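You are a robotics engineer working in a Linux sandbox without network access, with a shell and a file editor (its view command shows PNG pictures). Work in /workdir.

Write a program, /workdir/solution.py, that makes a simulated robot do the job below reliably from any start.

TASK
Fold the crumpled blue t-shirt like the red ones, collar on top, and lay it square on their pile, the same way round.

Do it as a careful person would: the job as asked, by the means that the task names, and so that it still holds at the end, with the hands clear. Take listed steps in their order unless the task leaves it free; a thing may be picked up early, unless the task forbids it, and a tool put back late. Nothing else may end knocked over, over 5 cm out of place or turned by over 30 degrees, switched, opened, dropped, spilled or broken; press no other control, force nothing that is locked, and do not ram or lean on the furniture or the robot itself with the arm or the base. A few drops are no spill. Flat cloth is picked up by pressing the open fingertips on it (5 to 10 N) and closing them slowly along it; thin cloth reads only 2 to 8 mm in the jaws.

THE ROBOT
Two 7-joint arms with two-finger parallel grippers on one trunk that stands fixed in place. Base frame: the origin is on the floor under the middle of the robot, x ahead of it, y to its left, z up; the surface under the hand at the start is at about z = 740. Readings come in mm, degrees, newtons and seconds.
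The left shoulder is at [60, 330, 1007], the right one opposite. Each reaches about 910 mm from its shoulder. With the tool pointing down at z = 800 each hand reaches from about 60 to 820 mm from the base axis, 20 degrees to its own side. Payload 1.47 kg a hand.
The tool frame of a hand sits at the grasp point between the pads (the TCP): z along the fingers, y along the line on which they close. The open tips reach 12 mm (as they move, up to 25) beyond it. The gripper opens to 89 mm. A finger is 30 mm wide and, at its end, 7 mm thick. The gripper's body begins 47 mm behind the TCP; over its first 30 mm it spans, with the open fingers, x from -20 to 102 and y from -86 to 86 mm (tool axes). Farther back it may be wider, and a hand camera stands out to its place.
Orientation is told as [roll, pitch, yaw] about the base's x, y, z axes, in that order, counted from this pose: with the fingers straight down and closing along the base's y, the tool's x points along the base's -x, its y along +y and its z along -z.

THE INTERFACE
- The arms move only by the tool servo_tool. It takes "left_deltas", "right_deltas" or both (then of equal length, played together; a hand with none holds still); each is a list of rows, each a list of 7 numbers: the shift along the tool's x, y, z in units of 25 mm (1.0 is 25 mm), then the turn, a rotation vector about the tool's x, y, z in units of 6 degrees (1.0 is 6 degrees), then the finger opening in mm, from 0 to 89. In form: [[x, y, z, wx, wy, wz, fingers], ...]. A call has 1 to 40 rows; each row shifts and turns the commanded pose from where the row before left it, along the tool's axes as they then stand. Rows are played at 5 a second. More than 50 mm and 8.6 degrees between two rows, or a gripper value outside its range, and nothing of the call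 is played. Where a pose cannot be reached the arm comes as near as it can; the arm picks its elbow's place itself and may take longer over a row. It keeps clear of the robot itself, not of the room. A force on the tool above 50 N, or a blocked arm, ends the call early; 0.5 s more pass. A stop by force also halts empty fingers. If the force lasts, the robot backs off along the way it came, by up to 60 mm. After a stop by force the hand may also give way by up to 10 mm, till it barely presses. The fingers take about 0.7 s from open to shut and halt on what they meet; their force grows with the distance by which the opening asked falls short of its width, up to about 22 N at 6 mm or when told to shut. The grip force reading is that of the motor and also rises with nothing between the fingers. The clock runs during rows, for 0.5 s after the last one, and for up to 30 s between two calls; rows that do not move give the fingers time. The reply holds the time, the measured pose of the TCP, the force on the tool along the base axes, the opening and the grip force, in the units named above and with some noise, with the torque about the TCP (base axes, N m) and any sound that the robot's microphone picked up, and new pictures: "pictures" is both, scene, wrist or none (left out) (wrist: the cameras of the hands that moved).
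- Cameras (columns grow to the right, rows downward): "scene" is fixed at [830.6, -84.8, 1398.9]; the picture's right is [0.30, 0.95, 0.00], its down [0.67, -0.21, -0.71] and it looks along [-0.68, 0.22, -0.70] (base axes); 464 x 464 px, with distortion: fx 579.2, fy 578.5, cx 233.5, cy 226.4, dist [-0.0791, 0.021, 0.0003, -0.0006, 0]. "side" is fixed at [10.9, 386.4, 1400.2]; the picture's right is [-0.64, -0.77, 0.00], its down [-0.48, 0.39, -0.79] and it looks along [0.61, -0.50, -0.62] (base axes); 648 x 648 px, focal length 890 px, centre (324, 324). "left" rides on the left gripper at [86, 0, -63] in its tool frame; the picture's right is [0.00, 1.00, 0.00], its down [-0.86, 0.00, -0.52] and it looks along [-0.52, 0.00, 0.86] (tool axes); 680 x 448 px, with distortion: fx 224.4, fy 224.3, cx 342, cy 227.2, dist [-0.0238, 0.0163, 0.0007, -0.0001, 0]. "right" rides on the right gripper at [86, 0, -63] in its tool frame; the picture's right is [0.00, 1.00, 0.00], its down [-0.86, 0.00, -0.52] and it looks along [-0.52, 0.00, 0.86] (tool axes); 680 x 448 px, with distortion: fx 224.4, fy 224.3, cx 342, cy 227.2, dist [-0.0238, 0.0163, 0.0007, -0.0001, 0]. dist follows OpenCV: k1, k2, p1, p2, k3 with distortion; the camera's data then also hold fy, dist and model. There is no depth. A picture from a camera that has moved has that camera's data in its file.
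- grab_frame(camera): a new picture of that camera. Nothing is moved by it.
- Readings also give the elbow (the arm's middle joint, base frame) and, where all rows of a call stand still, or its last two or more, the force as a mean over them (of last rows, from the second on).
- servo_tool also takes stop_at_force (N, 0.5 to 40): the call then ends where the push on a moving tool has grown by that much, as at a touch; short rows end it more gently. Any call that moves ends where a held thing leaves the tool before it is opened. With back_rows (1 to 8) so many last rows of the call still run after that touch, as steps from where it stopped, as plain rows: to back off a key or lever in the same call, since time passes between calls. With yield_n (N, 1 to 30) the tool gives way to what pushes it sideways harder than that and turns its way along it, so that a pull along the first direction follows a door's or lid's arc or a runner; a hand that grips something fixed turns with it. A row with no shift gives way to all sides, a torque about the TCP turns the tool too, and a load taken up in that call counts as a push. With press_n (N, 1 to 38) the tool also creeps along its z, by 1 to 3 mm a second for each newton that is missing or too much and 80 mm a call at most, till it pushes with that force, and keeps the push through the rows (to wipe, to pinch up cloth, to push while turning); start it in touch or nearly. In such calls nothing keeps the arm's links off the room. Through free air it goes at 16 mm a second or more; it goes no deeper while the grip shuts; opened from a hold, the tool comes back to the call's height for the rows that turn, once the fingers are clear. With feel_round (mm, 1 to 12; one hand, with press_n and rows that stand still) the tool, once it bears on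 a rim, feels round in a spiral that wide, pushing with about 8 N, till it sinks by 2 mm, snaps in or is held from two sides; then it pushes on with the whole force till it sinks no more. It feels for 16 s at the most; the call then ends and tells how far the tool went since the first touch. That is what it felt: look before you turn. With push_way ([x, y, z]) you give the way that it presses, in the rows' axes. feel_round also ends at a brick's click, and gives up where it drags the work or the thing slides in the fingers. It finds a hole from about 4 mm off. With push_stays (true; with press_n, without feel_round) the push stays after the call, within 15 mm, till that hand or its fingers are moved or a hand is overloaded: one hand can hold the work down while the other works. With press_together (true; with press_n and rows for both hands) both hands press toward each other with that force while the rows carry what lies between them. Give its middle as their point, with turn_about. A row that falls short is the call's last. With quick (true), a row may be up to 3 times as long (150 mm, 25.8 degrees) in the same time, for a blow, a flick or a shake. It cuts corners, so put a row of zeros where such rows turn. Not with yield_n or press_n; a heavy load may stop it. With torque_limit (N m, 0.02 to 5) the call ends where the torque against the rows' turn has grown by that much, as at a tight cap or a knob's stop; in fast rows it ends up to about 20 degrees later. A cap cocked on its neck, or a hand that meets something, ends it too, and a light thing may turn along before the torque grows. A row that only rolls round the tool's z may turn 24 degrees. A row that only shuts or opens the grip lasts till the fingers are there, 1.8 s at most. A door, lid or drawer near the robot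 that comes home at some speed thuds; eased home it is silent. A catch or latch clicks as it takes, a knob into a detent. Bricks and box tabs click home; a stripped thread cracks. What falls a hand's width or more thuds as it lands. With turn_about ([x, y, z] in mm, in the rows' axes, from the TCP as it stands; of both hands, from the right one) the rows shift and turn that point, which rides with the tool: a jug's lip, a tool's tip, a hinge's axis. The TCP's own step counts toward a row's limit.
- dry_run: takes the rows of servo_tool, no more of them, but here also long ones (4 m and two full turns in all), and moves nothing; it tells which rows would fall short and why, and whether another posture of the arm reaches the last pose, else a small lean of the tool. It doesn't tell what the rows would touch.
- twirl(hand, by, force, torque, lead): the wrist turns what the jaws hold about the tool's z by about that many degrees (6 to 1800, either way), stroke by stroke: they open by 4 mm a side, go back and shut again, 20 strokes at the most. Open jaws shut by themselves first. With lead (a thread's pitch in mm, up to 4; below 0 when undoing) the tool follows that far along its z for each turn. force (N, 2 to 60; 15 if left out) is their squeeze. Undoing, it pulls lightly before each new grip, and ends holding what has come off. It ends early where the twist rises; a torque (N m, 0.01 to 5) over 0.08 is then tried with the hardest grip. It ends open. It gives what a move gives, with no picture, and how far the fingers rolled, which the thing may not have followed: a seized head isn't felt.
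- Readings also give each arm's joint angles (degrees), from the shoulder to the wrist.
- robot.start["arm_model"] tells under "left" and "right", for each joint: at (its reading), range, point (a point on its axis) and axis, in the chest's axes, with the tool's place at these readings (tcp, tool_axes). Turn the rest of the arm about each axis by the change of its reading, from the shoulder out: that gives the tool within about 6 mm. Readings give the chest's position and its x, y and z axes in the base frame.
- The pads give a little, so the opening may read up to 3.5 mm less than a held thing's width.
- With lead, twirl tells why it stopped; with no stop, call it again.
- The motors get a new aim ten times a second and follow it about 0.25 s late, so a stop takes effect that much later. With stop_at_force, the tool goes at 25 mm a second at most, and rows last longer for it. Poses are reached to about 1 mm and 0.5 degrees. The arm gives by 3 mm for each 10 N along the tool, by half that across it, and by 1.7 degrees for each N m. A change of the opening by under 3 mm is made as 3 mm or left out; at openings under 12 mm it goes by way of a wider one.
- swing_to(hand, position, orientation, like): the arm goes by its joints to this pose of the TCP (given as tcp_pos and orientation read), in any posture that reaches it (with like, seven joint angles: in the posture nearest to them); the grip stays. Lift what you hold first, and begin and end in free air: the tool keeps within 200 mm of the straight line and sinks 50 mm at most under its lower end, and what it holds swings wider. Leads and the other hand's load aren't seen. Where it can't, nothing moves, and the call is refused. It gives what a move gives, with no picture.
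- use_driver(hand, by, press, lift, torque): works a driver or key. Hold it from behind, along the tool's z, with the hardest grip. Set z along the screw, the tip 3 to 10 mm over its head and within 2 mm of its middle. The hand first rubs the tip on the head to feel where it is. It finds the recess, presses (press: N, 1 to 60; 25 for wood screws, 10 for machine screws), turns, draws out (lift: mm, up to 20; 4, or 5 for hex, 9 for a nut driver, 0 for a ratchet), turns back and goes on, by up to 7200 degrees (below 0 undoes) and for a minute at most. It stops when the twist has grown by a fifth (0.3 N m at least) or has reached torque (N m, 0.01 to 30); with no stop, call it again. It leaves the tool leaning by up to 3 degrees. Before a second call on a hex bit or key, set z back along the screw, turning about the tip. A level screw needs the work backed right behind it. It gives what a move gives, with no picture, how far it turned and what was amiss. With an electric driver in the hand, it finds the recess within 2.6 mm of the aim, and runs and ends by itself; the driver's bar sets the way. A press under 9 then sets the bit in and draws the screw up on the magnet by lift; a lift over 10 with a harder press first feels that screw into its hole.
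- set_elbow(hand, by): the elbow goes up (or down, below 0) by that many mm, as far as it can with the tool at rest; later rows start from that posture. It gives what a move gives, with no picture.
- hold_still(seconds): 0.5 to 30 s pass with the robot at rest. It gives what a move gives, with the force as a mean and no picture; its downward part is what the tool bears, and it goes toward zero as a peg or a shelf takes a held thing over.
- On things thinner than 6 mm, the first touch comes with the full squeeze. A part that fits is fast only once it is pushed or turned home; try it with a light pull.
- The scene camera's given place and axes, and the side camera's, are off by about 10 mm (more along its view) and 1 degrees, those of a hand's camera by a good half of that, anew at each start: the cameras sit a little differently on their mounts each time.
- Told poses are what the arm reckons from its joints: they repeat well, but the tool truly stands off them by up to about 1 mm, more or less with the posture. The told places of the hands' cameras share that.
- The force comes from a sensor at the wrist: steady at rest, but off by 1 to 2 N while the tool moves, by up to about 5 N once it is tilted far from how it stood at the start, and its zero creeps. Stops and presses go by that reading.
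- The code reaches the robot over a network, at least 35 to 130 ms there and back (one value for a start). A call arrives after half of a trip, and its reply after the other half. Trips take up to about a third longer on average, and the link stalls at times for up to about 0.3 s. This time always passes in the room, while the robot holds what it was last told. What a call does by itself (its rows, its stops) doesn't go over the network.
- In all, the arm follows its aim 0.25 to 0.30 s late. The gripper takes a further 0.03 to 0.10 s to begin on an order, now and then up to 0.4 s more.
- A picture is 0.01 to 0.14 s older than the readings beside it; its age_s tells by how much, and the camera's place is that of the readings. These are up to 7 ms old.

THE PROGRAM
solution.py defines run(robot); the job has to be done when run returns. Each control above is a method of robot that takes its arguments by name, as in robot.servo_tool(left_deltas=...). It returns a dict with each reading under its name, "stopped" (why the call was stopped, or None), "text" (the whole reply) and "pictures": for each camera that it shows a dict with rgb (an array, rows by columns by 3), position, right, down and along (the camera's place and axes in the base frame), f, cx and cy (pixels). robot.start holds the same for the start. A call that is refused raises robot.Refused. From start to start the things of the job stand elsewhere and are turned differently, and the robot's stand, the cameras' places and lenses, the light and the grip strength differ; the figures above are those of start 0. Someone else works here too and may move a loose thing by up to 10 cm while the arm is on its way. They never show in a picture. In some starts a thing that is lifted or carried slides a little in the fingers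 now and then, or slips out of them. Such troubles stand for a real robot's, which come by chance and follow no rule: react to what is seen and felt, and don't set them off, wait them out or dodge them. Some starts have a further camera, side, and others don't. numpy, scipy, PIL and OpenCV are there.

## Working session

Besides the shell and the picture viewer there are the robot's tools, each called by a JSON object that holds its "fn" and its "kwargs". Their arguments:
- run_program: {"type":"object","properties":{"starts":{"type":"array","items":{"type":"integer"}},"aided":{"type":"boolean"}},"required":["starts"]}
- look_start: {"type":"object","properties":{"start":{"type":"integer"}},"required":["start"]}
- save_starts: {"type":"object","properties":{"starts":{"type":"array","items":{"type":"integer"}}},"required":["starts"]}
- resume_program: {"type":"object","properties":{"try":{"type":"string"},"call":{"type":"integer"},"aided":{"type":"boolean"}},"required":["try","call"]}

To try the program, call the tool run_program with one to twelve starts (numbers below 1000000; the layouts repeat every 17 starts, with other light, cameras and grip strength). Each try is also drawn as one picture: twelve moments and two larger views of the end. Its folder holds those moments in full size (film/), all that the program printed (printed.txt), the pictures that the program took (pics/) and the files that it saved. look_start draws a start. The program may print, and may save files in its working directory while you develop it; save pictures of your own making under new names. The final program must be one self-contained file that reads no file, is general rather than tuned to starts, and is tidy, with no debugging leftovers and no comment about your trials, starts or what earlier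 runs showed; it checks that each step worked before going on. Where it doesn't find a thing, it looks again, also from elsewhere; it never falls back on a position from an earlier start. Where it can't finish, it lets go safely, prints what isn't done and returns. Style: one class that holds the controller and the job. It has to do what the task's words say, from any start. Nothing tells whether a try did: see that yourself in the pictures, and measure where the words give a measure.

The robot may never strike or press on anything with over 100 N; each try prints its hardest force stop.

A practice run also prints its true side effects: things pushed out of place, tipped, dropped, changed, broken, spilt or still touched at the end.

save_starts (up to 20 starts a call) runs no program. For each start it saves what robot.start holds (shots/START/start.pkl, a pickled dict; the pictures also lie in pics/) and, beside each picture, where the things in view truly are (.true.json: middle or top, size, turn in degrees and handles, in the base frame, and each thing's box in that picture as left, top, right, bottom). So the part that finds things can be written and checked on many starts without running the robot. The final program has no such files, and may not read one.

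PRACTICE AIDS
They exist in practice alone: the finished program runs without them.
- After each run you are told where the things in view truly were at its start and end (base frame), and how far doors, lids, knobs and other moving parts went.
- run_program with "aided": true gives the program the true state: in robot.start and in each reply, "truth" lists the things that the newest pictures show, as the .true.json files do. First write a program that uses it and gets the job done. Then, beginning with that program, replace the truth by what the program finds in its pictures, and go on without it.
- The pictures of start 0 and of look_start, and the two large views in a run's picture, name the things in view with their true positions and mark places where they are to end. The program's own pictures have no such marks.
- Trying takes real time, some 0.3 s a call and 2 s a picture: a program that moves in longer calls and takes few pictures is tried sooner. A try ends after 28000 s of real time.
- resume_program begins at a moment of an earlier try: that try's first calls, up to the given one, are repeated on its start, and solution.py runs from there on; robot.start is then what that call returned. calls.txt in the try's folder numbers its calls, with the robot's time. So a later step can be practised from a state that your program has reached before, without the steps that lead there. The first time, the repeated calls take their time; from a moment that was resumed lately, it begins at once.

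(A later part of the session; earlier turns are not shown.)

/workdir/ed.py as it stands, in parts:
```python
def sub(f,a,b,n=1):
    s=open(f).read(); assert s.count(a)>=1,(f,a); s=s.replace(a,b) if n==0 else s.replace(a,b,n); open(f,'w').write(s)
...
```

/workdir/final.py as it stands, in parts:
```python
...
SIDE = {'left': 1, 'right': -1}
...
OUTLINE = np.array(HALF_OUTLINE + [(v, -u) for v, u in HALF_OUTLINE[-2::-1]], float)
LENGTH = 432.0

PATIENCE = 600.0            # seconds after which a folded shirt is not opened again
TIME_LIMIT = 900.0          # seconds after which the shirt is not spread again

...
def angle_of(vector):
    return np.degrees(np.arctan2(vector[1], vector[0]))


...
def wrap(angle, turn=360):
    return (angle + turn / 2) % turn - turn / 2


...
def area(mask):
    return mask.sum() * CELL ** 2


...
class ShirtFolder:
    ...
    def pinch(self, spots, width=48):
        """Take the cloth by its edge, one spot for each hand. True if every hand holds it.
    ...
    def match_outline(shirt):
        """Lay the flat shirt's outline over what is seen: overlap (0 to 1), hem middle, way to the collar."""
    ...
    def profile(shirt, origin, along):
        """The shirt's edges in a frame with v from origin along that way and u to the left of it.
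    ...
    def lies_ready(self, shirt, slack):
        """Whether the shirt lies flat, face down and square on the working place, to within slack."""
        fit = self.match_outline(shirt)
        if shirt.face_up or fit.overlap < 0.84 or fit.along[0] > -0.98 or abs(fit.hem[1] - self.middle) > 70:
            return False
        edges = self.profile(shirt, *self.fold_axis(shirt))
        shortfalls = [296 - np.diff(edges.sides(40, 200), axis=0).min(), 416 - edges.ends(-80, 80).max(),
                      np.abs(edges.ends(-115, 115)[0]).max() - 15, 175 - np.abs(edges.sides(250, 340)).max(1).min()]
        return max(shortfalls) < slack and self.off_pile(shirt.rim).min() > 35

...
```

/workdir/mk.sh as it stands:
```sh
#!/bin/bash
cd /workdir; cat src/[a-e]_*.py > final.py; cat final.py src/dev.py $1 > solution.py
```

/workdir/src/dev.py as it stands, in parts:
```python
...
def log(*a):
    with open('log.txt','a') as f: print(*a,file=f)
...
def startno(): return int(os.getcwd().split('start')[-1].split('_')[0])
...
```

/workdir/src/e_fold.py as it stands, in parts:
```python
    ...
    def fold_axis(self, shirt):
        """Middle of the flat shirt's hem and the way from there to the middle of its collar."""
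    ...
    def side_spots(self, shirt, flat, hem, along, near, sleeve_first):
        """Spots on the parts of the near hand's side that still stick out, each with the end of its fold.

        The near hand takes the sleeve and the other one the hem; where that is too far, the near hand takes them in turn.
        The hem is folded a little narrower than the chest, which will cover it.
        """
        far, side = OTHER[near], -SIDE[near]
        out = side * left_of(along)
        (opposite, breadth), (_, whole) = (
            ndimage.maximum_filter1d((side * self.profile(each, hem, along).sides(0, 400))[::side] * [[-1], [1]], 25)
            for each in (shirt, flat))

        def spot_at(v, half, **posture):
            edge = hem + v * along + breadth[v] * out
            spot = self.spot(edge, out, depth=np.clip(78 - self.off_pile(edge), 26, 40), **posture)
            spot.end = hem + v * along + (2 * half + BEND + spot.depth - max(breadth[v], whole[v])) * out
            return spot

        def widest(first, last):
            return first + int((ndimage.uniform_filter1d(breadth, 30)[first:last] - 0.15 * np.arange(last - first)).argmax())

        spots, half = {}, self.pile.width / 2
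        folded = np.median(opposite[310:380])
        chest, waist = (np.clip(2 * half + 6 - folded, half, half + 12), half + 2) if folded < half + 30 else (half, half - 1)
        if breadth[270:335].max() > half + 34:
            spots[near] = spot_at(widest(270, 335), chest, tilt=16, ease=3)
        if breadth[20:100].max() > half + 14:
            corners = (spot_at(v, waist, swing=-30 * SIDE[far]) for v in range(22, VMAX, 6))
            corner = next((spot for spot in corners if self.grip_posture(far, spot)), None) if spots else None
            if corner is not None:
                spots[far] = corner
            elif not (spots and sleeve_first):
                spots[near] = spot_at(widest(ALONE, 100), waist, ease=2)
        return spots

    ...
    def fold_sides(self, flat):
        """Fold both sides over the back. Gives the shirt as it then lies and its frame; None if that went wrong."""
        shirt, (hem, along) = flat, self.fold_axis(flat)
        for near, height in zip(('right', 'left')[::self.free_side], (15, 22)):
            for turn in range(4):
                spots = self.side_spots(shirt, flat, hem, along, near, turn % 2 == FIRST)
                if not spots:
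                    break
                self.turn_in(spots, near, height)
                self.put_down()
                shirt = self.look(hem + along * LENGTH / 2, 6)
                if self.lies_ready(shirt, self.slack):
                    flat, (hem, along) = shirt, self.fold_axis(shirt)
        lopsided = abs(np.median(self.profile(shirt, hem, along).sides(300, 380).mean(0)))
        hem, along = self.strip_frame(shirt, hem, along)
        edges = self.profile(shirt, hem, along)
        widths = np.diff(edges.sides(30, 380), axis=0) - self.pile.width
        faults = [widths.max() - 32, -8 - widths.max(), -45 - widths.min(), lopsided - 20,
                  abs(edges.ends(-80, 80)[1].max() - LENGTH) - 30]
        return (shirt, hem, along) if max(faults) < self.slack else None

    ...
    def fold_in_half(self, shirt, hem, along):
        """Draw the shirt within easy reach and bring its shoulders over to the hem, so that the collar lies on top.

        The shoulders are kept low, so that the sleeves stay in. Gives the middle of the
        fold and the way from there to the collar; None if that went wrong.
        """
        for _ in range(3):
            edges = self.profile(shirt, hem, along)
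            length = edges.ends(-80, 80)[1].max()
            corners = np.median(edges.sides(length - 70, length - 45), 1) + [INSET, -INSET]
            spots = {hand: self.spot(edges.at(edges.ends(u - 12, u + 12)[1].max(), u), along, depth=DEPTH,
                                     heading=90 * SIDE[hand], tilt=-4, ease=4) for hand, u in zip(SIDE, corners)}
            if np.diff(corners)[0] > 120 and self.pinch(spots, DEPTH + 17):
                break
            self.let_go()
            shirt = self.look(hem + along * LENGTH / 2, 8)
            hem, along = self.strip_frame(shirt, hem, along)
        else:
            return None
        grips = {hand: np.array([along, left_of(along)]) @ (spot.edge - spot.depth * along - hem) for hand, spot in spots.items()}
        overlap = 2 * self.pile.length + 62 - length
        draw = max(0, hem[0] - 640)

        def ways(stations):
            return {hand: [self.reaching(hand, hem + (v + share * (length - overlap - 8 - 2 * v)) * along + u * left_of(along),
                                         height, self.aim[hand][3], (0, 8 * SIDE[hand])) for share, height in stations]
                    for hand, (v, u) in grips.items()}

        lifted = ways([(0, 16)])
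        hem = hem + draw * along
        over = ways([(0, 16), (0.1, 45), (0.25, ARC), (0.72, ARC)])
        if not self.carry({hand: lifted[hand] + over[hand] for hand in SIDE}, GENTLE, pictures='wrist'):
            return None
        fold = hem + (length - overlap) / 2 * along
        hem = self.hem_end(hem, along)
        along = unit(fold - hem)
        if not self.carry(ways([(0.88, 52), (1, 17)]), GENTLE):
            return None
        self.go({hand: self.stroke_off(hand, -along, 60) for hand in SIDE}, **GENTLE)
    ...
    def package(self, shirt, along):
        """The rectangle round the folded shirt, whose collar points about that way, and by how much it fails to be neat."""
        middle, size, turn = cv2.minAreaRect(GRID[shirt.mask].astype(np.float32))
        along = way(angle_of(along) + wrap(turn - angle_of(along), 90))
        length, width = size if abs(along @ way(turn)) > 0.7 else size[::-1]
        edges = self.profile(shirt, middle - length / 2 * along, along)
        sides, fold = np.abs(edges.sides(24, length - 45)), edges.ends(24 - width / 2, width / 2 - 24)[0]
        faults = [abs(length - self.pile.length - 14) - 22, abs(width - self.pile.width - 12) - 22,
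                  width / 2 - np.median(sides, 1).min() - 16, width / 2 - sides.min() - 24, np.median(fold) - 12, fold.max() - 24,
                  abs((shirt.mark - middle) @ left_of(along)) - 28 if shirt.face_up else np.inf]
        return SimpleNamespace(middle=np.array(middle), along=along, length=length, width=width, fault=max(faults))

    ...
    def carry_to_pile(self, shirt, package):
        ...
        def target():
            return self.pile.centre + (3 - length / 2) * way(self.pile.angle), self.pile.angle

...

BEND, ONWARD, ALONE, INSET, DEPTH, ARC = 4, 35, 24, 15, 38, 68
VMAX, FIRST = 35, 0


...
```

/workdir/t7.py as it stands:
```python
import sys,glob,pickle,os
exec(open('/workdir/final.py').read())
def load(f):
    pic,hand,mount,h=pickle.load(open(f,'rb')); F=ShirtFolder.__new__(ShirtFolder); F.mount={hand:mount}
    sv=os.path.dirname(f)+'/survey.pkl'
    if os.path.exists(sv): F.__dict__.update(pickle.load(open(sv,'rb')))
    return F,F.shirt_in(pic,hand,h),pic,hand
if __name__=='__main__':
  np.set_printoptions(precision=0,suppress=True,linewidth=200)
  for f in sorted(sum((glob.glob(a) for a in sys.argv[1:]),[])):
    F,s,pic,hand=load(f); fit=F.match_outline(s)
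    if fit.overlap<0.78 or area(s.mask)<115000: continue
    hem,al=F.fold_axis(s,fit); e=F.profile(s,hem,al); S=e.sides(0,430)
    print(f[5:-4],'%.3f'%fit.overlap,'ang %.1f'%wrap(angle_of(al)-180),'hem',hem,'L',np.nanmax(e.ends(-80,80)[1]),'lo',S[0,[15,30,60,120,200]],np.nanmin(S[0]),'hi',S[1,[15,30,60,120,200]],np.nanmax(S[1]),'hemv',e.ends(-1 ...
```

```bash
cd /workdir && ls runs/021_start722/pics | tail -5; ls runs/021_start722/film; cat runs/021_start722/printed.txt | head; for s in 722 736 742; do grep -E 'pile_in|print_in' runs/021_start$s/log.txt | cut -c1-120; done
```

```text
122_left.png
122_right.json
122_right.png
126_right.json
126_right.png
00_0s.png
01_19s.png
02_32s.png
03_54s.png
04_68s.png
05_87s.png
06_100s.png
07_119s.png
08_150s.png
09_181s.png
10_204s.png
11_228s.png
  = print_in (centre=424,-246 angle=-85.7 area=3.33e+03)
  = pile_in (centre=484,-246 angle=-3.55e-15 length=216 width=176)
  = print_in (centre=419,-240 angle=-86.3 area=3.48e+03)
  = print_in (centre=418,-240 angle=-88.9 area=3.19e+03)
  = print_in (centre=418,-239 angle=-87.2 area=3.3e+03)
  = print_in (centre=418,-240 angle=-86.7 area=3.3e+03)
  = print_in (centre=418,-242 angle=-86.9 area=3.31e+03)
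  = print_in (centre=418,-239 angle=-87.4 area=3.26e+03)
  = print_in (centre=418,-240 angle=-86.5 area=3.27e+03)
  = print_in (centre=419,-239 angle=-87.1 area=3.3e+03)
  = print_in (centre=424,-245 angle=-85.7 area=3.31e+03)
  = pile_in (centre=483,-245 angle=1.69e-14 length=214 width=176)
  = print_in (centre=413,-241 angle=-87 area=3.29e+03)
  = print_in (centre=419,-247 angle=-86.2 area=3.26e+03)
  = print_in (centre=369,-244 angle=-85.2 area=3.41e+03)
  = pile_in (centre=426,-243 angle=1.19 length=214 width=178)
  = print_in (centre=364,-238 angle=-86.8 area=3.49e+03)
  = print_in (centre=365,-237 angle=-87.3 area=3.49e+03)
  = print_in (centre=366,-238 angle=-85.8 area=3.53e+03)
  = print_in (centre=366,-237 angle=-85.1 area=3.54e+03)
  = print_in (centre=365,-238 angle=-85.5 area=3.55e+03)
  = print_in (centre=366,-238 angle=-85.5 area=3.54e+03)
  = print_in (centre=366,-239 angle=-85.6 area=3.57e+03)
  = print_in (centre=370,-244 angle=-84 area=3.46e+03)
  = pile_in (centre=429,-244 angle=1.78e-15 length=214 width=176)
  = print_in None
  = print_in None
  = print_in (centre=516,-395 angle=-85.1 area=3.37e+03)
  = pile_in (centre=573,-394 angle=1.19 length=216 width=178)
  = print_in (centre=515,-390 angle=-87.1 area=3.28e+03)
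  = print_in (centre=520,-381 angle=-88.3 area=3.13e+03)
  = print_in (centre=516,-389 angle=-86.3 area=3.32e+03)
  = print_in (centre=516,-388 angle=-87.2 area=3.29e+03)
  = print_in (centre=521,-385 angle=-86.6 area=3.27e+03)
  = print_in (centre=521,-385 angle=-86.2 area=3.31e+03)
  = print_in (centre=521,-388 angle=-86.2 area=3.32e+03)
  = print_in (centre=521,-385 angle=-85.2 area=3.31e+03)
  = print_in (centre=516,-390 angle=-87.3 area=3.29e+03)
  = print_in (centre=517,-394 angle=-84.9 area=3.36e+03)
  = pile_in (centre=576,-394 angle=6.66e-16 length=216 width=178)
  = print_in (centre=518,-394 angle=-85.8 area=3.32e+03)
  = print_in (centre=514,-397 angle=-84.2 area=3.24e+03)
```

```bash
cd /workdir && python3 - <<'E'
import json,glob
for f in sorted(glob.glob('shots/9/pics/*.true.json')):
    d=json.load(open(f))
    L=d if isinstance(d,list) else d.get('things',d)
    for t in L:
        if 'shirt' in t['name']: print(f[-20:],json.dumps(t)[:900])
E
ls runs/021_start722/pics | grep -c . ; ls runs/021_start722/pics | grep true | head -3; cat runs/021_start722/pics/126_right.json | head -c 1500
```

```text
s/000_left.true.json {"name": "blue t-shirt", "centre": [572.0, 182.0, 766.0], "corners": [[466.0, 232.0, 745.0], [499.0, 112.0, 771.0], [658.0, 79.0, 747.0], [620.0, 286.0, 748.0]], "top_z": 813.0, "own_corners": [[589.0, 173.0, 741.0], [563.0, 235.0, 741.0], [546.0, 273.0, 745.0], [628.0, 100.0, 741.0]], "lies_open": 0.24, "neck": [587.0, 296.0, 741.0], "box": [132, 156, 296, 270]}
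s/000_left.true.json {"name": "folded red t-shirt", "centre": [525.0, -145.0, 771.0], "size": [189.0, 229.0, 21.0], "yaw": -89.0, "tilt": 0, "foot_top_z": [761.0, 782.0], "box": [-20, 152, 70, 262]}
s/000_left.true.json {"name": "folded red t-shirt", "centre": [535.0, -141.0, 750.0], "size": [189.0, 229.0, 21.0], "yaw": -91.0, "tilt": 0, "foot_top_z": [738.0, 762.0], "box": [-22, 122, 87, 256]}
/000_right.true.json {"name": "blue t-shirt", "centre": [572.0, 182.0, 766.0], "corners": [[466.0, 232.0, 745.0], [499.0, 112.0, 771.0], [658.0, 79.0, 747.0], [620.0, 286.0, 748.0]], "top_z": 813.0, "own_corners": [[589.0, 173.0, 741.0], [563.0, 235.0, 741.0], [546.0, 273.0, 745.0], [628.0, 100.0, 741.0]], "lies_open": 0.24, "neck": [587.0, 296.0, 741.0], "box": [368, 156, 516, 265]}
/000_right.true.json {"name": "folded red t-shirt", "centre": [525.0, -145.0, 771.0], "size": [189.0, 229.0, 21.0], "yaw": -89.0, "tilt": 0, "foot_top_z": [761.0, 782.0], "box": [157, 123, 301, 257]}
/000_right.true.json {"name": "folded red t-shirt", "centre": [535.0, -141.0, 750.0], "size": [189.0, 229.0, 21.0], "yaw": -91.0, "tilt": 0, "foot_top_z": [738.0, 762.0], "box": [278, 130, 305, 245]}
/000_scene.true.json {"name": "blue t-shirt", "centre": [572.0, 182.0, 766.0], "corners": [[466.0, 232.0, 745.0], [499.0, 112.0, 771.0], [658.0, 79.0, 747.0], [620.0, 286.0, 748.0]], "top_z": 813.0, "own_corners": [[589.0, 173.0, 741.0], [563.0, 235.0, 741.0], [546.0, 273.0, 745.0], [628.0, 100.0, 741.0]], "lies_open": 0.24, "neck": [587.0, 296.0, 741.0], "box": [33, 313, 235, 469]}
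/000_scene.true.json {"name": "folded red t-shirt", "centre": [525.0, -145.0, 771.0], "size": [189.0, 229.0, 21.0], "yaw": -89.0, "tilt": 0, "foot_top_z": [761.0, 782.0], "box": [-10, 194, 117, 301]}
/000_scene.true.json {"name": "folded red t-shirt", "centre": [535.0, -141.0, 750.0], "size": [189.0, 229.0, 21.0], "yaw": -91.0, "tilt": 0, "foot_top_z": [738.0, 762.0], "box": [-10, 242, 118, 315]}
s/000_side.true.json {"name": "blue t-shirt", "centre": [572.0, 182.0, 766.0], "corners": [[466.0, 232.0, 745.0], [499.0, 112.0, 771.0], [658.0, 79.0, 747.0], [620.0, 286.0, 748.0]], "top_z": 813.0, "own_corners": [[589.0, 173.0, 741.0], [563.0, 235.0, 741.0], [546.0, 273.0, 745.0], [628.0, 100.0, 741.0]], "lies_open": 0.24, "neck": [587.0, 296.0, 741.0], "box": [155, 377, 385, 571]}
s/000_side.true.json {"name": "folded red t-shirt", "centre": [525.0, -145.0, 771.0], "size": [189.0, 229.0, 21.0], "yaw": -89.0, "tilt": 0, "foot_top_z": [761.0, 782.0], "box": [418, 282, 648, 421]}
s/000_side.true.json {"name": "folded red t-shirt", "centre": [535.0, -141.0, 750.0], "size": [189.0, 229.0, 21.0], "yaw": -91.0, "tilt": 0, "foot_top_z": [738.0, 762.0], "box": [410, 333, 644, 437]}
162
{"position": [495.8, -245.4, 1269.0], "right": [-0.0058, -1.0, 0.0015], "down": [-0.956, 0.006, 0.2932], "along": [-0.2932, 0.0003, -0.956], "f": 224.4, "cx": 342.0, "cy": 227.2, "fy": 224.3, "dist": [-0.0238, 0.0163, 0.0007, -0.0001, 0], "model": "radial", "age_s": 0.042}
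```

View /workdir/runs/021_start722/film.png

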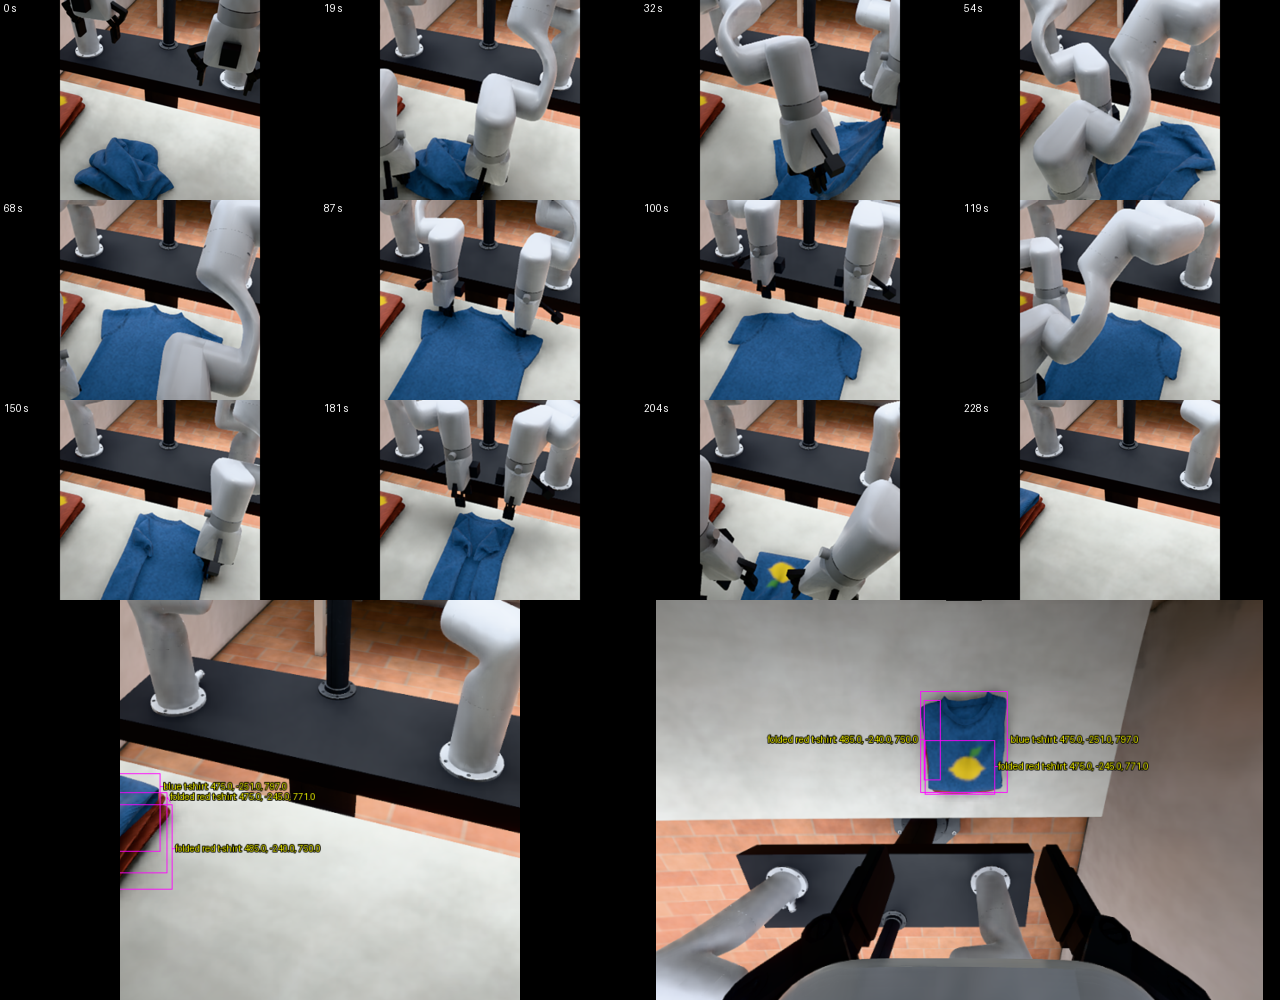

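```bash
cd /workdir && cat > t22.py <<'E'
# READY shirts and the first outcome
import sys,glob,re
from t7 import *
np.set_printoptions(precision=0,suppress=True,linewidth=200)
for run in sys.argv[1:]:
  for d in sorted(glob.glob(f'runs/{run}_start*')):
    L=open(d+'/log.txt').read().split('\n'); last=None
    for i,l in enumerate(L):
        m=re.match(r'  = shirt (\d+)',l)
        if m: last=int(m.group(1))
        if l.startswith('>> fold_sides'):
            F,s,pic,hand=load(f'{d}/look_{last:03d}.pkl'); fit=F.match_outline(s); hem,al=F.fold_axis(s); e=F.profile(s,hem,al); S=e.sides(0,430)
            rest=[]
            for l2 in L[i+1:]:
                if l2.startswith('>> fold_sides') or 'next_lay' in l2: break
                m=re.search(r'package .*length=([\d.]+) width=([\d.]+) fault=([-\d.inf]+)',l2)
                if m: rest.append('%sx%s f%s'%m.groups())
                if 'ENOUGH' in l2: rest.append('cut')
            print(d[5:],last,'ov %.3f area %d ang %.1f dfit %.1f'%(fit.overlap,area(s.mask)/1000,wrap(angle_of(al)-180),wrap(angle_of(al)-angle_of(fit.along))),'W',np.diff(S[:,[20,120,220]],axis=0)[0],'R',-S[0,[300,350,380]],'L',S[1,[300,350,380]],rest)
E
python3 t22.py 019 020 021
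```

```text
020_start613 47 ov 0.950 area 141 ang 4.6 dfit 1.7 W [320. 320. 314.] R [213. 193. 158.] L [230. 184. 151.] ['228x190 f-11', '228x190 f-10']
020_start614 48 ov 0.924 area 136 ang 0.4 dfit 1.7 W [317. 317. 311.] R [202. 188. 131.] L [197. 174. 160.] ['221x206 f-5.09', '221x202 f-7.63']
020_start615 26 ov 0.900 area 131 ang 1.8 dfit 1.9 W [317. 309. 306.] R [190. 198. 119.] L [165. 181. 152.] ['224x206 f7.46']
020_start616 48 ov 0.930 area 136 ang 1.6 dfit 1.5 W [315. 317. 313.] R [195. 182. 124.] L [210. 200. 142.] ['213x198 f-5.01', '214x190 f-8']
020_start619 45 ov 0.911 area 133 ang 2.5 dfit 2.1 W [315. 318. 317.] R [182. 192. 133.] L [182. 192. 147.] ['220x189 f-7.3', '216x180 f-8.91']
020_start620 47 ov 0.904 area 133 ang 0.8 dfit 1.3 W [317. 319. 315.] R [190. 205. 135.] L [165. 180. 143.] []
020_start620 146 ov 0.945 area 140 ang 0.9 dfit 0.1 W [309. 309. 311.] R [217. 198. 162.] L [238. 195. 159.] ['cut']
020_start621 98 ov 0.920 area 136 ang 1.3 dfit 0.7 W [319. 316. 317.] R [184. 201. 144.] L [177. 194. 170.] ['222x210 f2']
020_start623 34 ov 0.929 area 135 ang 3.8 dfit 1.4 W [310. 312. 318.] R [207. 180. 135.] L [193. 198. 153.] ['213x234 f22']
020_start627 27 ov 0.881 area 127 ang 2.4 dfit 2.6 W [310. 306. 297.] R [184. 176. 105.] L [183. 155. 136.] ['204x207 f1.72']
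020_start628 44 ov 0.930 area 136 ang 2.1 dfit 3.0 W [319. 315. 315.] R [187. 171. 114.] L [206. 198. 157.] ['226x198 f-3', '228x198 f-8']
020_start632 25 ov 0.928 area 135 ang 3.0 dfit 1.5 W [311. 306. 309.] R [216. 179. 123.] L [213. 213. 156.] ['217x197 f-9.36', '216x197 f-10.4', '219x197 f-10']
021_start715 38 ov 0.903 area 131 ang 8.7 dfit 2.3 W [306. 313. 301.] R [188. 143. 125.] L [189. 191. 157.] []
021_start715 107 ov 0.917 area 135 ang -0.4 dfit 1.5 W [309. 315. 311.] R [184. 203. 160.] L [170. 185. 179.] ['cut']
021_start717 39 ov 0.940 area 136 ang 2.0 dfit 0.5 W [302. 309. 311.] R [209. 194. 157.] L [195. 193. 163.] ['199x198 f6.74']
021_start722 39 ov 0.944 area 140 ang 1.8 dfit 0.9 W [316. 316. 321.] R [194. 194. 163.] L [199. 201. 171.] ['218x186 f-8.04', '218x186 f-8']
021_start723 46 ov 0.948 area 140 ang 2.4 dfit 1.5 W [314. 311. 316.] R [213. 190. 160.] L [204. 204. 171.] ['211x184 f-2.89', '211x198 f-2.58']
021_start725 39 ov 0.945 area 140 ang 2.7 dfit 0.9 W [315. 316. 317.] R [208. 187. 170.] L [194. 199. 165.] ['218x212 f2']
021_start729 40 ov 0.948 area 140 ang 2.7 dfit 0.7 W [317. 313. 316.] R [204. 196. 164.] L [222. 198. 160.] ['212x208 f-2', '255x210 f40.8']
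021_start731 37 ov 0.945 area 142 ang 5.3 dfit 1.5 W [316. 316. 316.] R [204. 207. 168.] L [221. 210. 167.] []
021_start734 36 ov 0.960 area 141 ang 0.4 dfit 0.3 W [313. 311. 309.] R [218. 199. 165.] L [211. 210. 171.] ['216x192 f-8', '218x192 f-7.08', '219x192 f-8.04']
021_start736 41 ov 0.938 area 139 ang 1.4 dfit 2.1 W [311. 313. 315.] R [211. 205. 161.] L [196. 196. 175.] ['223x186 f-8.12', '216x188 f-10']
021_start740 51 ov 0.912 area 133 ang 1.5 dfit 0.1 W [311. 311. 305.] R [179. 199. 164.] L [168. 184. 179.] ['238x192 f-2', '226x190 f-9']
021_start742 39 ov 0.945 area 141 ang 3.2 dfit 1.1 W [316. 316. 320.] R [205. 201. 165.] L [201. 206. 173.] ['215x195 f-7.04', '216x192 f-8']
021_start745 37 ov 0.944 area 138 ang -1.3 dfit -0.5 W [313. 311. 313.] R [209. 177. 147.] L [214. 203. 164.] ['224x181 f-11', '226x184 f-9.83']
```

```bash
cd /workdir && mkdir -p old/src021 && cat ed.py && python3 - <<'E'
from ed import *
sub(A,"""LENGTH = 432.0
""","""LENGTH = 432.0
BEND = 16.0                 # cloth that a fold along the shirt takes up
ONWARD = 35.0               # lean of a hand that lays a turned edge down
""")
sub(E,'''        """Spots on the parts of the near hand's side that still stick out, each with the end of its fold.

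        The near hand takes the sleeve and the other one the hem; where that is too far, the near hand takes them in turn.
        The hem is folded a little narrower than the chest, which will cover it.
        """''','''        """Spots on the parts of the near hand's side that still stick out, each with the end of its fold.

        The near hand takes the sleeve and the other one the hem; where that is too far, the
        near hand takes them in turn. The hem is folded a little narrower than the chest,
        which will cover it, and the second side makes up for the first.
        """''')
sub(E,'''        chest, waist = (np.clip(2 * half + 6 - folded, half, half + 12), half + 2) if folded < half + 30 else (half, half - 1)
        if breadth[270:335].max() > half + 34:
            spots[near] = spot_at(widest(270, 335), chest, tilt=16, ease=3)
        if breadth[20:100].max() > half + 14:
            corners = (spot_at(v, waist, swing=-30 * SIDE[far]) for v in range(22, VMAX, 6))
''','''        chest, waist = np.clip(2 * half - 2 - folded, half - 4, half + 8) if folded < half + 30 else half, half - 5
        if breadth[270:335].max() > half + 34:
            spots[near] = spot_at(widest(*SLEEVE), chest, tilt=16, ease=3)
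        if breadth[20:60 if spots else 100].max() > half + 14:
            corners = (spot_at(v, waist, swing=-30 * SIDE[far]) for v in range(22, 47, 6))
''')
sub(E,"widest(ALONE, 100)","widest(40, 100)")
sub(E,"turn % 2 == FIRST)","sleeve_first=turn % 2 == 1)")
sub(E,"+ [INSET, -INSET]","+ [15, -15]")
sub(E,"along, depth=DEPTH,","along, depth=38,")
sub(E,"self.pinch(spots, DEPTH + 17)","self.pinch(spots, width=55)")
sub(E,"(0.25, ARC), (0.72, ARC)","(0.25, 68), (0.72, 68)")
sub(E,"2 * self.pile.length + 62 - length","2 * self.pile.length + 76 - length")
sub(E,"abs(length - self.pile.length - 14) - 22, abs(width - self.pile.width - 12) - 22,","abs(length - self.pile.length - 15) - 20, abs(width - self.pile.width - 11) - 19,")
sub(E,"self.pile.centre + (3 - length / 2) * way","self.pile.centre - (length / 2 + 1) * way")
sub(E,"""BEND, ONWARD, ALONE, INSET, DEPTH, ARC = 4, 35, 24, 15, 38, 68
VMAX, FIRST = 35, 0
""","""SLEEVE = 270, 335
""")
sub(D,"""        edges = self.profile(shirt, *self.fold_axis(shirt))
        shortfalls = [296 - np.diff(edges.sides(40, 200), axis=0).min(), 416 - edges.ends(-80, 80).max(),
""","""        hem, along = self.fold_axis(shirt)
        edges = self.profile(shirt, hem, along)
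        shortfalls = [296 - np.diff(edges.sides(40, 200), axis=0).min(), 416 - edges.ends(-80, 80).max(),
                      abs(along[1]) * LENGTH - 38,
""")
E
cat > v1.py <<'E'
LIMIT=300
if startno()>0 and (startno()//17)%2==1: SLEEVE=298,315
def after(F):
    log('END',F.robot.moved['clock'])
E
./mk.sh v1.py && cat mock.py | head -60
```

```text
def sub(f,a,b,n=1):
    s=open(f).read(); assert s.count(a)>=1,(f,a); s=s.replace(a,b) if n==0 else s.replace(a,b,n); open(f,'w').write(s)
def cut(f,a,b,new):
    s=open(f).read(); i=s.index(a); j=s.index(b,i) if b else len(s); open(f,'w').write(s[:i]+new+s[j:])
A,B,C,D,E='src/a_head.py','src/b_ctrl.py','src/c_see.py','src/d_spread.py','src/e_fold.py'
import sys,pickle,os,shutil,types
shutil.rmtree('/tmp/mock_start0',ignore_errors=True); os.makedirs('/tmp/mock_start0'); os.chdir('/tmp/mock_start0')
exec(open('/workdir/solution.py').read())
sys.path.insert(0,'/workdir'); import lib
PILES=[(425,-295),(525,-344),(375,-345),(525,-725),(425,-395),(425,-245),(425,-345),(475,-394),(475,-245),(525,-145),(425,-295),(575,-394),(475,-394),(425,-245),(525,-444),(375,-295),(375,-395)]
HEAP=[(519,114),(622,49),(490,-12),(608,-337),(516,24),(405,157),(509,73),(545,34),(571,84),(572,182),(544,131),(597,-15),(579,14),(513,89),(604,-123),(468,123),(457,-44)]
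def body(s,h):
    p,R=s.p[h],s.R[h]; z=R[:,2]; w=p-247*z; d=SHOULDER[h]-w; j=w+76*unit(d-(d@z)*z); L=min(np.linalg.norm(j-SHOULDER[h]),648); e=unit(j-SHOULDER[h])
    a=(298**2-351**2+L*L)/(2*L); el=SHOULDER[h]+a*e+np.sqrt(max(298**2-a*a,0))*unit([0,0,1]-e[2]*e)
    seg=lambda a,b,r,n=12:np.c_[np.linspace(a,b,n),np.full(n,r)]
    g=20+s.g[h]/2
    return np.vstack([seg(p-100*z,w,45),seg(w,j,48,4),seg(j,el,48,20),seg(el,SHOULDER[h],60),seg(p+R@[0,-g,-62],p+R@[0,g,-62],22,6),seg(p+R@[0,0,-66],p+R@[85,0,-66],24,6),seg(p,p-60*z,15,3)])
def clear(s):
    a,b=body(s,'left'),body(s,'right'); D=np.linalg.norm(a[:,None,:3]-b[None,:,:3],axis=-1)-a[:,None,3]-b[None,:,3]
    N=['hand']*12+['off']*4+['fore']*20+['upper']*12+['body']*6+['cam']*6+['fing']*3; i,j=np.unravel_index(D.argmin(),D.shape)
    if os.environ.get('V') and D.min()<float(os.environ['V']): print(s.stage,'%.1f'%s.t,round(D.min()),N[i],N[j],*['%s %s lean %s'%(h[0],I(s.p[h]),I(np.degrees(np.arcsin(-s.R[h][:2,2])))) for h in SIDE])
    return D.min()
class Mock:
    class Refused(Exception): pass
    def __init__(s,k):
        st=pickle.load(open(f'/workdir/shots/{k}/start.pkl','rb')); s.pile=np.array(PILES[k],float); s.t=0; s.start=st
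        s.p={h:np.array(st[h+'_tcp_pos']) for h in SIDE}; s.R={h:lib.rpy(*st[h+'_orientation']) for h in SIDE}; s.g={h:89 for h in SIDE}
        s.psi={h:180*np.sign(SIDE[h]*st[h+'_joint angles'][6]) for h in SIDE}
        s.shape=np.array(HEAP[k])+np.array([(-45,125),(60,70),(112,-87),(-50,-85),(-110,0)]); s.lemon=None; s.notes=set(); s.cl={}; s.stage=''
    def pic(s,h):
        R=s.R[h]; p=dict(position=s.p[h]+R@CAMERA,right=R@[0,1,0],down=R@[-.857,0,-.515],along=R@[-.515,0,.857],f=224.,cx=340.,cy=224.)
        im=np.full((448,680,3),(190,110,60),np.uint8)
        def poly(P,z,c):
            P=np.array(P,float); Q=np.concatenate([np.linspace(a,b,60) for a,b in zip(P,np.roll(P,-1,0))]); d=np.c_[Q,np.full(len(Q),z)]-p['position']
            zz=np.maximum(d@p['along'],20); uv=np.c_[d@p['right']/zz*224+340,d@p['down']/zz*224+224]
            cv2.fillPoly(im,[np.round(uv*8).astype(np.int32)],c,shift=3)
        xe=s.pile[0]-200; poly([(xe,-1200),(xe,1200),(xe+800,1200),(xe+800,-1200)],740,(170,170,160))
        poly(s.pile+[(-107,-93),(-107,93),(107,93),(107,-93)],774,(150,50,30)); el=np.array([way(a)*[27,40] for a in range(0,360,20)])
        poly(s.pile+[-58,0]+el,781,(220,180,20)); poly(s.shape,744+s.__dict__.get('z',0),(30,80,140))
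        if s.lemon is not None: poly(s.lemon+el,744+s.z,(220,180,20))
        p['rgb']=im; return p
    def reply(s,cams=(),stopped=None):
        L=dict(clock=s.t,stopped=stopped,text='',pictures={h:s.pic(h) for h in cams})
        for h in SIDE:
            low=s.p[h][2]+24.5*s.R[h][2,2]<760
            L.update({h+'_tcp_pos':s.p[h].tolist(),h+'_orientation':lib.torpy(s.R[h]).tolist(),h+'_wrist_force':[0,-SIDE[h]*2*bool(stopped),6*low],h+'_gripper_width':max(s.g[h],4),h+'_joint angles':[0.]*5+[70.]+[SIDE[h]*(s.psi[h]-angle_of(s.p[h]-SHOULDER[h]))]})
        return L
    def swing_to(s,hand,position,orientation,like): s.p[hand]=np.array(position); s.R[hand]=lib.rpy(*orientation); s.psi[hand]=0; return s.reply()
    def grab_frame(s,camera): return dict(pictures=s.reply([camera])['pictures'])
    def servo_tool(s,pictures=None,quick=False,stop_at_force=None,press_n=None,**kw):
        hs=[h for h in SIDE if h+'_deltas' in kw]; n=len(kw[hs[0]+'_deltas']); assert all(len(kw[h+'_deltas'])==n for h in hs) and n<=40
        stopped=None
        for i in range(n):
            for h in hs:
                r=np.array(kw[h+'_deltas'][i]); m=3 if quick else 1
                assert np.linalg.norm(r[:3])*25<=50*m and np.linalg.norm(r[3:6])*6<=8.6*m and 0<=r[6]<=89,(r,quick)
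                a=angle_of(s.R[h][:,0]); s.p[h]=s.p[h]+s.R[h]@r[:3]*25; s.R[h]=s.R[h]@Rotation.from_rotvec(r[3:6]*6,degrees=True).as_matrix(); s.g[h]=r[6]; s.psi[h]+=wrap(angle_of(s.R[h][:,0])-a)
                d=lib.wristd(h,s.p[h],s.R[h]); tw=s.psi[h]-angle_of(s.p[h]-SHOULDER[h])
                if d>646 and os.environ.get('R'): print(s.stage,h,i,n,round(d),I(s.p[h]),I(np.degrees(np.arcsin(-s.R[h][:2,2]))),s.g[h])
                if d>646: s.notes.add(f'{s.stage}:{h} far{int(d//10*10)}')
                if abs(tw)>140 and s.t>4: s.notes.add(f'{s.stage}:{h} twist{int(tw//10*10)}')
                if s.R[h][2,2]>-.64: s.notes.add(f'{s.stage}:{h} lean>50')
            s.t+=.2
            c=clear(s); s.cl[s.stage]=min(s.cl.get(s.stage,999),round(c))
            if stop_at_force and len(hs)>1 and np.linalg.norm(s.p['left']-s.p['right'])>275: stopped='force'; break
```

```bash
cd /workdir && python3 mock.py 2 11 2>&1 | cut -c1-400 | tail -8; mkdir -p old/src022 && cp src/*.py v1.py old/src022/
```

```text
2 136 ['fold_in_half:right twist-150'] {'lay_by_tips': 55, 'lay_by_hem': 50, 'carry_to_pile': 59}
11 136 ['fold_in_half:left twist140', 'fold_in_half:right twist-150', 'lay_by_edge:left lean>50', 'lay_by_edge:right lean>50', 'turn_in:left lean>50', 'turn_in:right lean>50'] {'lay_by_tips': 42, 'turn_in': 39, 'carry_to_pile': 59}
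```

{"fn": "run_program", "kwargs": {"starts": [750,751,752,755,759,761,766,771,775,777,780,781], "aided": true}}

```text
start 750: the program ran to its end; ended at 245 s after 102 calls; force stops 0; side effects: none; picture: runs/022_start750/film.png
truly, at the start (base frame, mm): blue t-shirt middle [490.0, -12.0, 766.0], its own corners (two of the hem, then the upper outer ends) [[507.0, -19.0, 741.0], [478.0, 41.0, 741.0], [460.0, 79.0, 745.0], [549.0, -91.0, 741.0]], the middle of its top edge [500.0, 103.0, 741.0], 24% lying open; folded red t-shirt middle [375.0, -345.0, 771.0], turned -89.0 degrees; folded red t-shirt middle [385.0, -340.0, 750.0], turned -91.0 degrees
truly, at the end (base frame, mm): blue t-shirt middle [361.0, -340.0, 796.0], its own corners (two of the hem, then the upper outer ends) [[445.0, -299.0, 789.0], [436.0, -397.0, 791.0], [380.0, -347.0, 793.0], [364.0, -362.0, 786.0]], the middle of its top edge [480.0, -342.0, 784.0], 27% lying open; folded red t-shirt middle [375.0, -345.0, 771.0], turned -89.0 degrees; folded red t-shirt middle [385.0, -340.0, 750.0], turned -91.0 degrees

start 751: the program ran to its end; ended at 284 s after 114 calls; force stops 0; side effects: none; picture: runs/022_start751/film.png
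truly, at the start (base frame, mm): blue t-shirt middle [608.0, -337.0, 766.0], its own corners (two of the hem, then the upper outer ends) [[626.0, -342.0, 741.0], [590.0, -286.0, 741.0], [566.0, -252.0, 745.0], [678.0, -407.0, 741.0]], the middle of its top edge [602.0, -222.0, 741.0], 24% lying open; folded red t-shirt middle [525.0, -744.0, 771.0], turned -89.0 degrees; folded red t-shirt middle [535.0, -740.0, 750.0], turned -91.0 degrees
truly, at the end (base frame, mm): blue t-shirt middle [501.0, -741.0, 796.0], its own corners (two of the hem, then the upper outer ends) [[578.0, -729.0, 790.0], [574.0, -812.0, 795.0], [501.0, -754.0, 786.0], [515.0, -728.0, 797.0]], the middle of its top edge [614.0, -744.0, 783.0], 28% lying open; folded red t-shirt middle [513.0, -733.0, 771.0], turned -91.0 degrees; folded red t-shirt middle [527.0, -730.0, 750.0], turned -89.0 degrees

start 752: the program ran to its end; ended at 237 s after 97 calls; force stops 0; side effects: none; picture: runs/022_start752/film.png
truly, at the start (base frame, mm): blue t-shirt middle [516.0, 24.0, 766.0], its own corners (two of the hem, then the upper outer ends) [[535.0, 20.0, 741.0], [494.0, 72.0, 741.0], [467.0, 105.0, 745.0], [591.0, -40.0, 741.0]], the middle of its top edge [501.0, 138.0, 741.0], 24% lying open; folded red t-shirt middle [425.0, -395.0, 771.0], turned -89.0 degrees; folded red t-shirt middle [435.0, -391.0, 750.0], turned -91.0 degrees
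truly, at the end (base frame, mm): blue t-shirt middle [404.0, -395.0, 797.0], its own corners (two of the hem, then the upper outer ends) [[492.0, -349.0, 784.0], [475.0, -439.0, 793.0], [461.0, -361.0, 792.0], [367.0, -345.0, 808.0]], the middle of its top edge [527.0, -384.0, 784.0], 27% lying open; folded red t-shirt middle [425.0, -395.0, 771.0], turned -89.0 degrees; folded red t-shirt middle [435.0, -391.0, 750.0], turned -91.0 degrees

start 755: the program ran to its end; ended at 302 s after 113 calls; force stops 0; side effects: child tee is still touched; picture: runs/022_start755/film.png
truly, at the start (base frame, mm): blue t-shirt middle [545.0, 34.0, 766.0], its own corners (two of the hem, then the upper outer ends) [[562.0, 25.0, 741.0], [538.0, 87.0, 741.0], [523.0, 126.0, 745.0], [597.0, -50.0, 741.0]], the middle of its top edge [565.0, 147.0, 741.0], 24% lying open; folded red t-shirt middle [475.0, -394.0, 771.0], turned -89.0 degrees; folded red t-shirt middle [485.0, -390.0, 750.0], turned -91.0 degrees
truly, at the end (base frame, mm): blue t-shirt middle [560.0, -1.0, 1045.0], its own corners (two of the hem, then the upper outer ends) [[569.0, 135.0, 818.0], [573.0, -143.0, 820.0], [514.0, -181.0, 1127.0], [510.0, 142.0, 1124.0]], the middle of its top edge [535.0, 0.0, 1210.0], 13% lying open

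start 759: the program ran to its end; ended at 300 s after 114 calls; force stops 0; side effects: child tee is still touched; picture: runs/022_start759/film.png
truly, at the start (base frame, mm): blue t-shirt middle [597.0, -15.0, 766.0], its own corners (two of the hem, then the upper outer ends) [[612.0, -26.0, 741.0], [595.0, 38.0, 741.0], [583.0, 79.0, 745.0], [641.0, -104.0, 741.0]], the middle of its top edge [627.0, 96.0, 741.0], 24% lying open; folded red t-shirt middle [575.0, -394.0, 771.0], turned -89.0 degrees; folded red t-shirt middle [585.0, -390.0, 750.0], turned -91.0 degrees
truly, at the end (base frame, mm): blue t-shirt middle [664.0, 3.0, 1009.0], its own corners (two of the hem, then the upper outer ends) [[661.0, -85.0, 918.0], [658.0, -124.0, 1225.0], [661.0, 145.0, 1207.0], [679.0, 17.0, 743.0]], the middle of its top edge [685.0, 171.0, 958.0], 14% lying open

start 761: the program ran to its end; ended at 301 s after 126 calls; force stops 0; side effects: none; picture: runs/022_start761/film.png
truly, at the start (base frame, mm): blue t-shirt middle [513.0, 89.0, 766.0], its own corners (two of the hem, then the upper outer ends) [[530.0, 83.0, 741.0], [495.0, 140.0, 741.0], [473.0, 175.0, 745.0], [580.0, 17.0, 741.0]], the middle of its top edge [510.0, 204.0, 741.0], 24% lying open; folded red t-shirt middle [425.0, -245.0, 771.0], turned -89.0 degrees; folded red t-shirt middle [435.0, -240.0, 750.0], turned -91.0 degrees
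truly, at the end (base frame, mm): blue t-shirt middle [392.0, 81.0, 756.0], its own corners (two of the hem, then the upper outer ends) [[409.0, 242.0, 744.0], [417.0, 219.0, 744.0], [332.0, -69.0, 762.0], [406.0, 120.0, 780.0]], the middle of its top edge [446.0, -1.0, 744.0], 38% lying open; folded red t-shirt middle [425.0, -245.0, 771.0], turned -89.0 degrees; folded red t-shirt middle [435.0, -240.0, 750.0], turned -91.0 degrees

start 766: the program ran to its end; ended at 237 s after 97 calls; force stops 0; side effects: none; picture: runs/022_start766/film.png
truly, at the start (base frame, mm): blue t-shirt middle [622.0, 49.0, 766.0], its own corners (two of the hem, then the upper outer ends) [[637.0, 37.0, 741.0], [624.0, 102.0, 741.0], [616.0, 143.0, 745.0], [660.0, -43.0, 741.0]], the middle of its top edge [660.0, 157.0, 741.0], 24% lying open; folded red t-shirt middle [525.0, -344.0, 771.0], turned -89.0 degrees; folded red t-shirt middle [535.0, -340.0, 750.0], turned -91.0 degrees
truly, at the end (base frame, mm): blue t-shirt middle [524.0, -343.0, 796.0], its own corners (two of the hem, then the upper outer ends) [[602.0, -282.0, 794.0], [609.0, -391.0, 790.0], [561.0, -373.0, 797.0], [536.0, -294.0, 800.0]], the middle of its top edge [635.0, -339.0, 783.0], 26% lying open; folded red t-shirt middle [525.0, -344.0, 771.0], turned -89.0 degrees; folded red t-shirt middle [535.0, -340.0, 750.0], turned -91.0 degrees

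start 771: the program ran to its end; ended at 240 s after 100 calls; force stops 0; side effects: none; picture: runs/022_start771/film.png
truly, at the start (base frame, mm): blue t-shirt middle [509.0, 73.0, 766.0], its own corners (two of the hem, then the upper outer ends) [[528.0, 75.0, 741.0], [473.0, 113.0, 741.0], [439.0, 137.0, 745.0], [600.0, 34.0, 741.0]], the middle of its top edge [461.0, 178.0, 741.0], 24% lying open; folded red t-shirt middle [425.0, -345.0, 771.0], turned -89.0 degrees; folded red t-shirt middle [435.0, -340.0, 750.0], turned -91.0 degrees
truly, at the end (base frame, mm): blue t-shirt middle [409.0, -343.0, 796.0], its own corners (two of the hem, then the upper outer ends) [[483.0, -316.0, 793.0], [484.0, -371.0, 792.0], [441.0, -329.0, 788.0], [410.0, -307.0, 790.0]], the middle of its top edge [518.0, -346.0, 783.0], 26% lying open; folded red t-shirt middle [425.0, -345.0, 771.0], turned -89.0 degrees; folded red t-shirt middle [435.0, -340.0, 750.0], turned -91.0 degrees

start 775: the program ran to its end; ended at 255 s after 104 calls; force stops 0; side effects: none; picture: runs/022_start775/film.png
truly, at the start (base frame, mm): blue t-shirt middle [544.0, 131.0, 766.0], its own corners (two of the hem, then the upper outer ends) [[563.0, 127.0, 741.0], [521.0, 180.0, 741.0], [495.0, 212.0, 745.0], [620.0, 67.0, 741.0]], the middle of its top edge [528.0, 245.0, 741.0], 24% lying open; folded red t-shirt middle [425.0, -295.0, 771.0], turned -89.0 degrees; folded red t-shirt middle [435.0, -290.0, 750.0], turned -91.0 degrees
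truly, at the end (base frame, mm): blue t-shirt middle [408.0, -295.0, 796.0], its own corners (two of the hem, then the upper outer ends) [[489.0, -301.0, 786.0], [478.0, -325.0, 790.0], [440.0, -266.0, 799.0], [421.0, -284.0, 801.0]], the middle of its top edge [521.0, -287.0, 783.0], 26% lying open; folded red t-shirt middle [425.0, -295.0, 771.0], turned -89.0 degrees; folded red t-shirt middle [435.0, -290.0, 750.0], turned -91.0 degrees

start 777: the program ran to its end; ended at 252 s after 103 calls; force stops 0; side effects: none; picture: runs/022_start777/film.png
truly, at the start (base frame, mm): blue t-shirt middle [579.0, 14.0, 766.0], its own corners (two of the hem, then the upper outer ends) [[598.0, 16.0, 741.0], [544.0, 54.0, 741.0], [509.0, 78.0, 745.0], [670.0, -26.0, 741.0]], the middle of its top edge [532.0, 119.0, 741.0], 24% lying open; folded red t-shirt middle [475.0, -394.0, 771.0], turned -89.0 degrees; folded red t-shirt middle [485.0, -390.0, 750.0], turned -91.0 degrees
truly, at the end (base frame, mm): blue t-shirt middle [461.0, -398.0, 796.0], its own corners (two of the hem, then the upper outer ends) [[540.0, -397.0, 787.0], [541.0, -436.0, 789.0], [501.0, -434.0, 797.0], [457.0, -373.0, 790.0]], the middle of its top edge [573.0, -394.0, 783.0], 25% lying open; folded red t-shirt middle [475.0, -395.0, 771.0], turned -89.0 degrees; folded red t-shirt middle [485.0, -390.0, 750.0], turned -91.0 degrees

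start 780: the program ran to its end; ended at 228 s after 99 calls; force stops 0; side effects: none; picture: runs/022_start780/film.png
truly, at the start (base frame, mm): blue t-shirt middle [468.0, 123.0, 766.0], its own corners (two of the hem, then the upper outer ends) [[487.0, 120.0, 741.0], [442.0, 169.0, 741.0], [413.0, 200.0, 745.0], [548.0, 65.0, 741.0]], the middle of its top edge [444.0, 235.0, 741.0], 24% lying open; folded red t-shirt middle [375.0, -295.0, 771.0], turned -89.0 degrees; folded red t-shirt middle [385.0, -290.0, 750.0], turned -91.0 degrees
truly, at the end (base frame, mm): blue t-shirt middle [363.0, -297.0, 798.0], its own corners (two of the hem, then the upper outer ends) [[441.0, -280.0, 788.0], [422.0, -310.0, 791.0], [406.0, -305.0, 789.0], [369.0, -290.0, 788.0]], the middle of its top edge [466.0, -295.0, 783.0], 24% lying open; folded red t-shirt middle [375.0, -295.0, 771.0], turned -89.0 degrees; folded red t-shirt middle [385.0, -290.0, 750.0], turned -91.0 degrees

start 781: the program ran to its end; ended at 253 s after 96 calls; force stops 0; side effects: none; picture: runs/022_start781/film.png
truly, at the start (base frame, mm): blue t-shirt middle [457.0, -44.0, 766.0], its own corners (two of the hem, then the upper outer ends) [[474.0, -53.0, 741.0], [450.0, 9.0, 741.0], [434.0, 48.0, 745.0], [510.0, -128.0, 741.0]], the middle of its top edge [476.0, 69.0, 741.0], 24% lying open; folded red t-shirt middle [375.0, -395.0, 771.0], turned -89.0 degrees; folded red t-shirt middle [385.0, -390.0, 750.0], turned -91.0 degrees
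truly, at the end (base frame, mm): blue t-shirt middle [368.0, -391.0, 796.0], its own corners (two of the hem, then the upper outer ends) [[464.0, -387.0, 789.0], [464.0, -419.0, 792.0], [396.0, -377.0, 798.0], [368.0, -412.0, 787.0]], the middle of its top edge [472.0, -387.0, 793.0], 25% lying open; folded red t-shirt middle [375.0, -395.0, 771.0], turned -89.0 degrees; folded red t-shirt middle [385.0, -390.0, 750.0], turned -91.0 degrees
```

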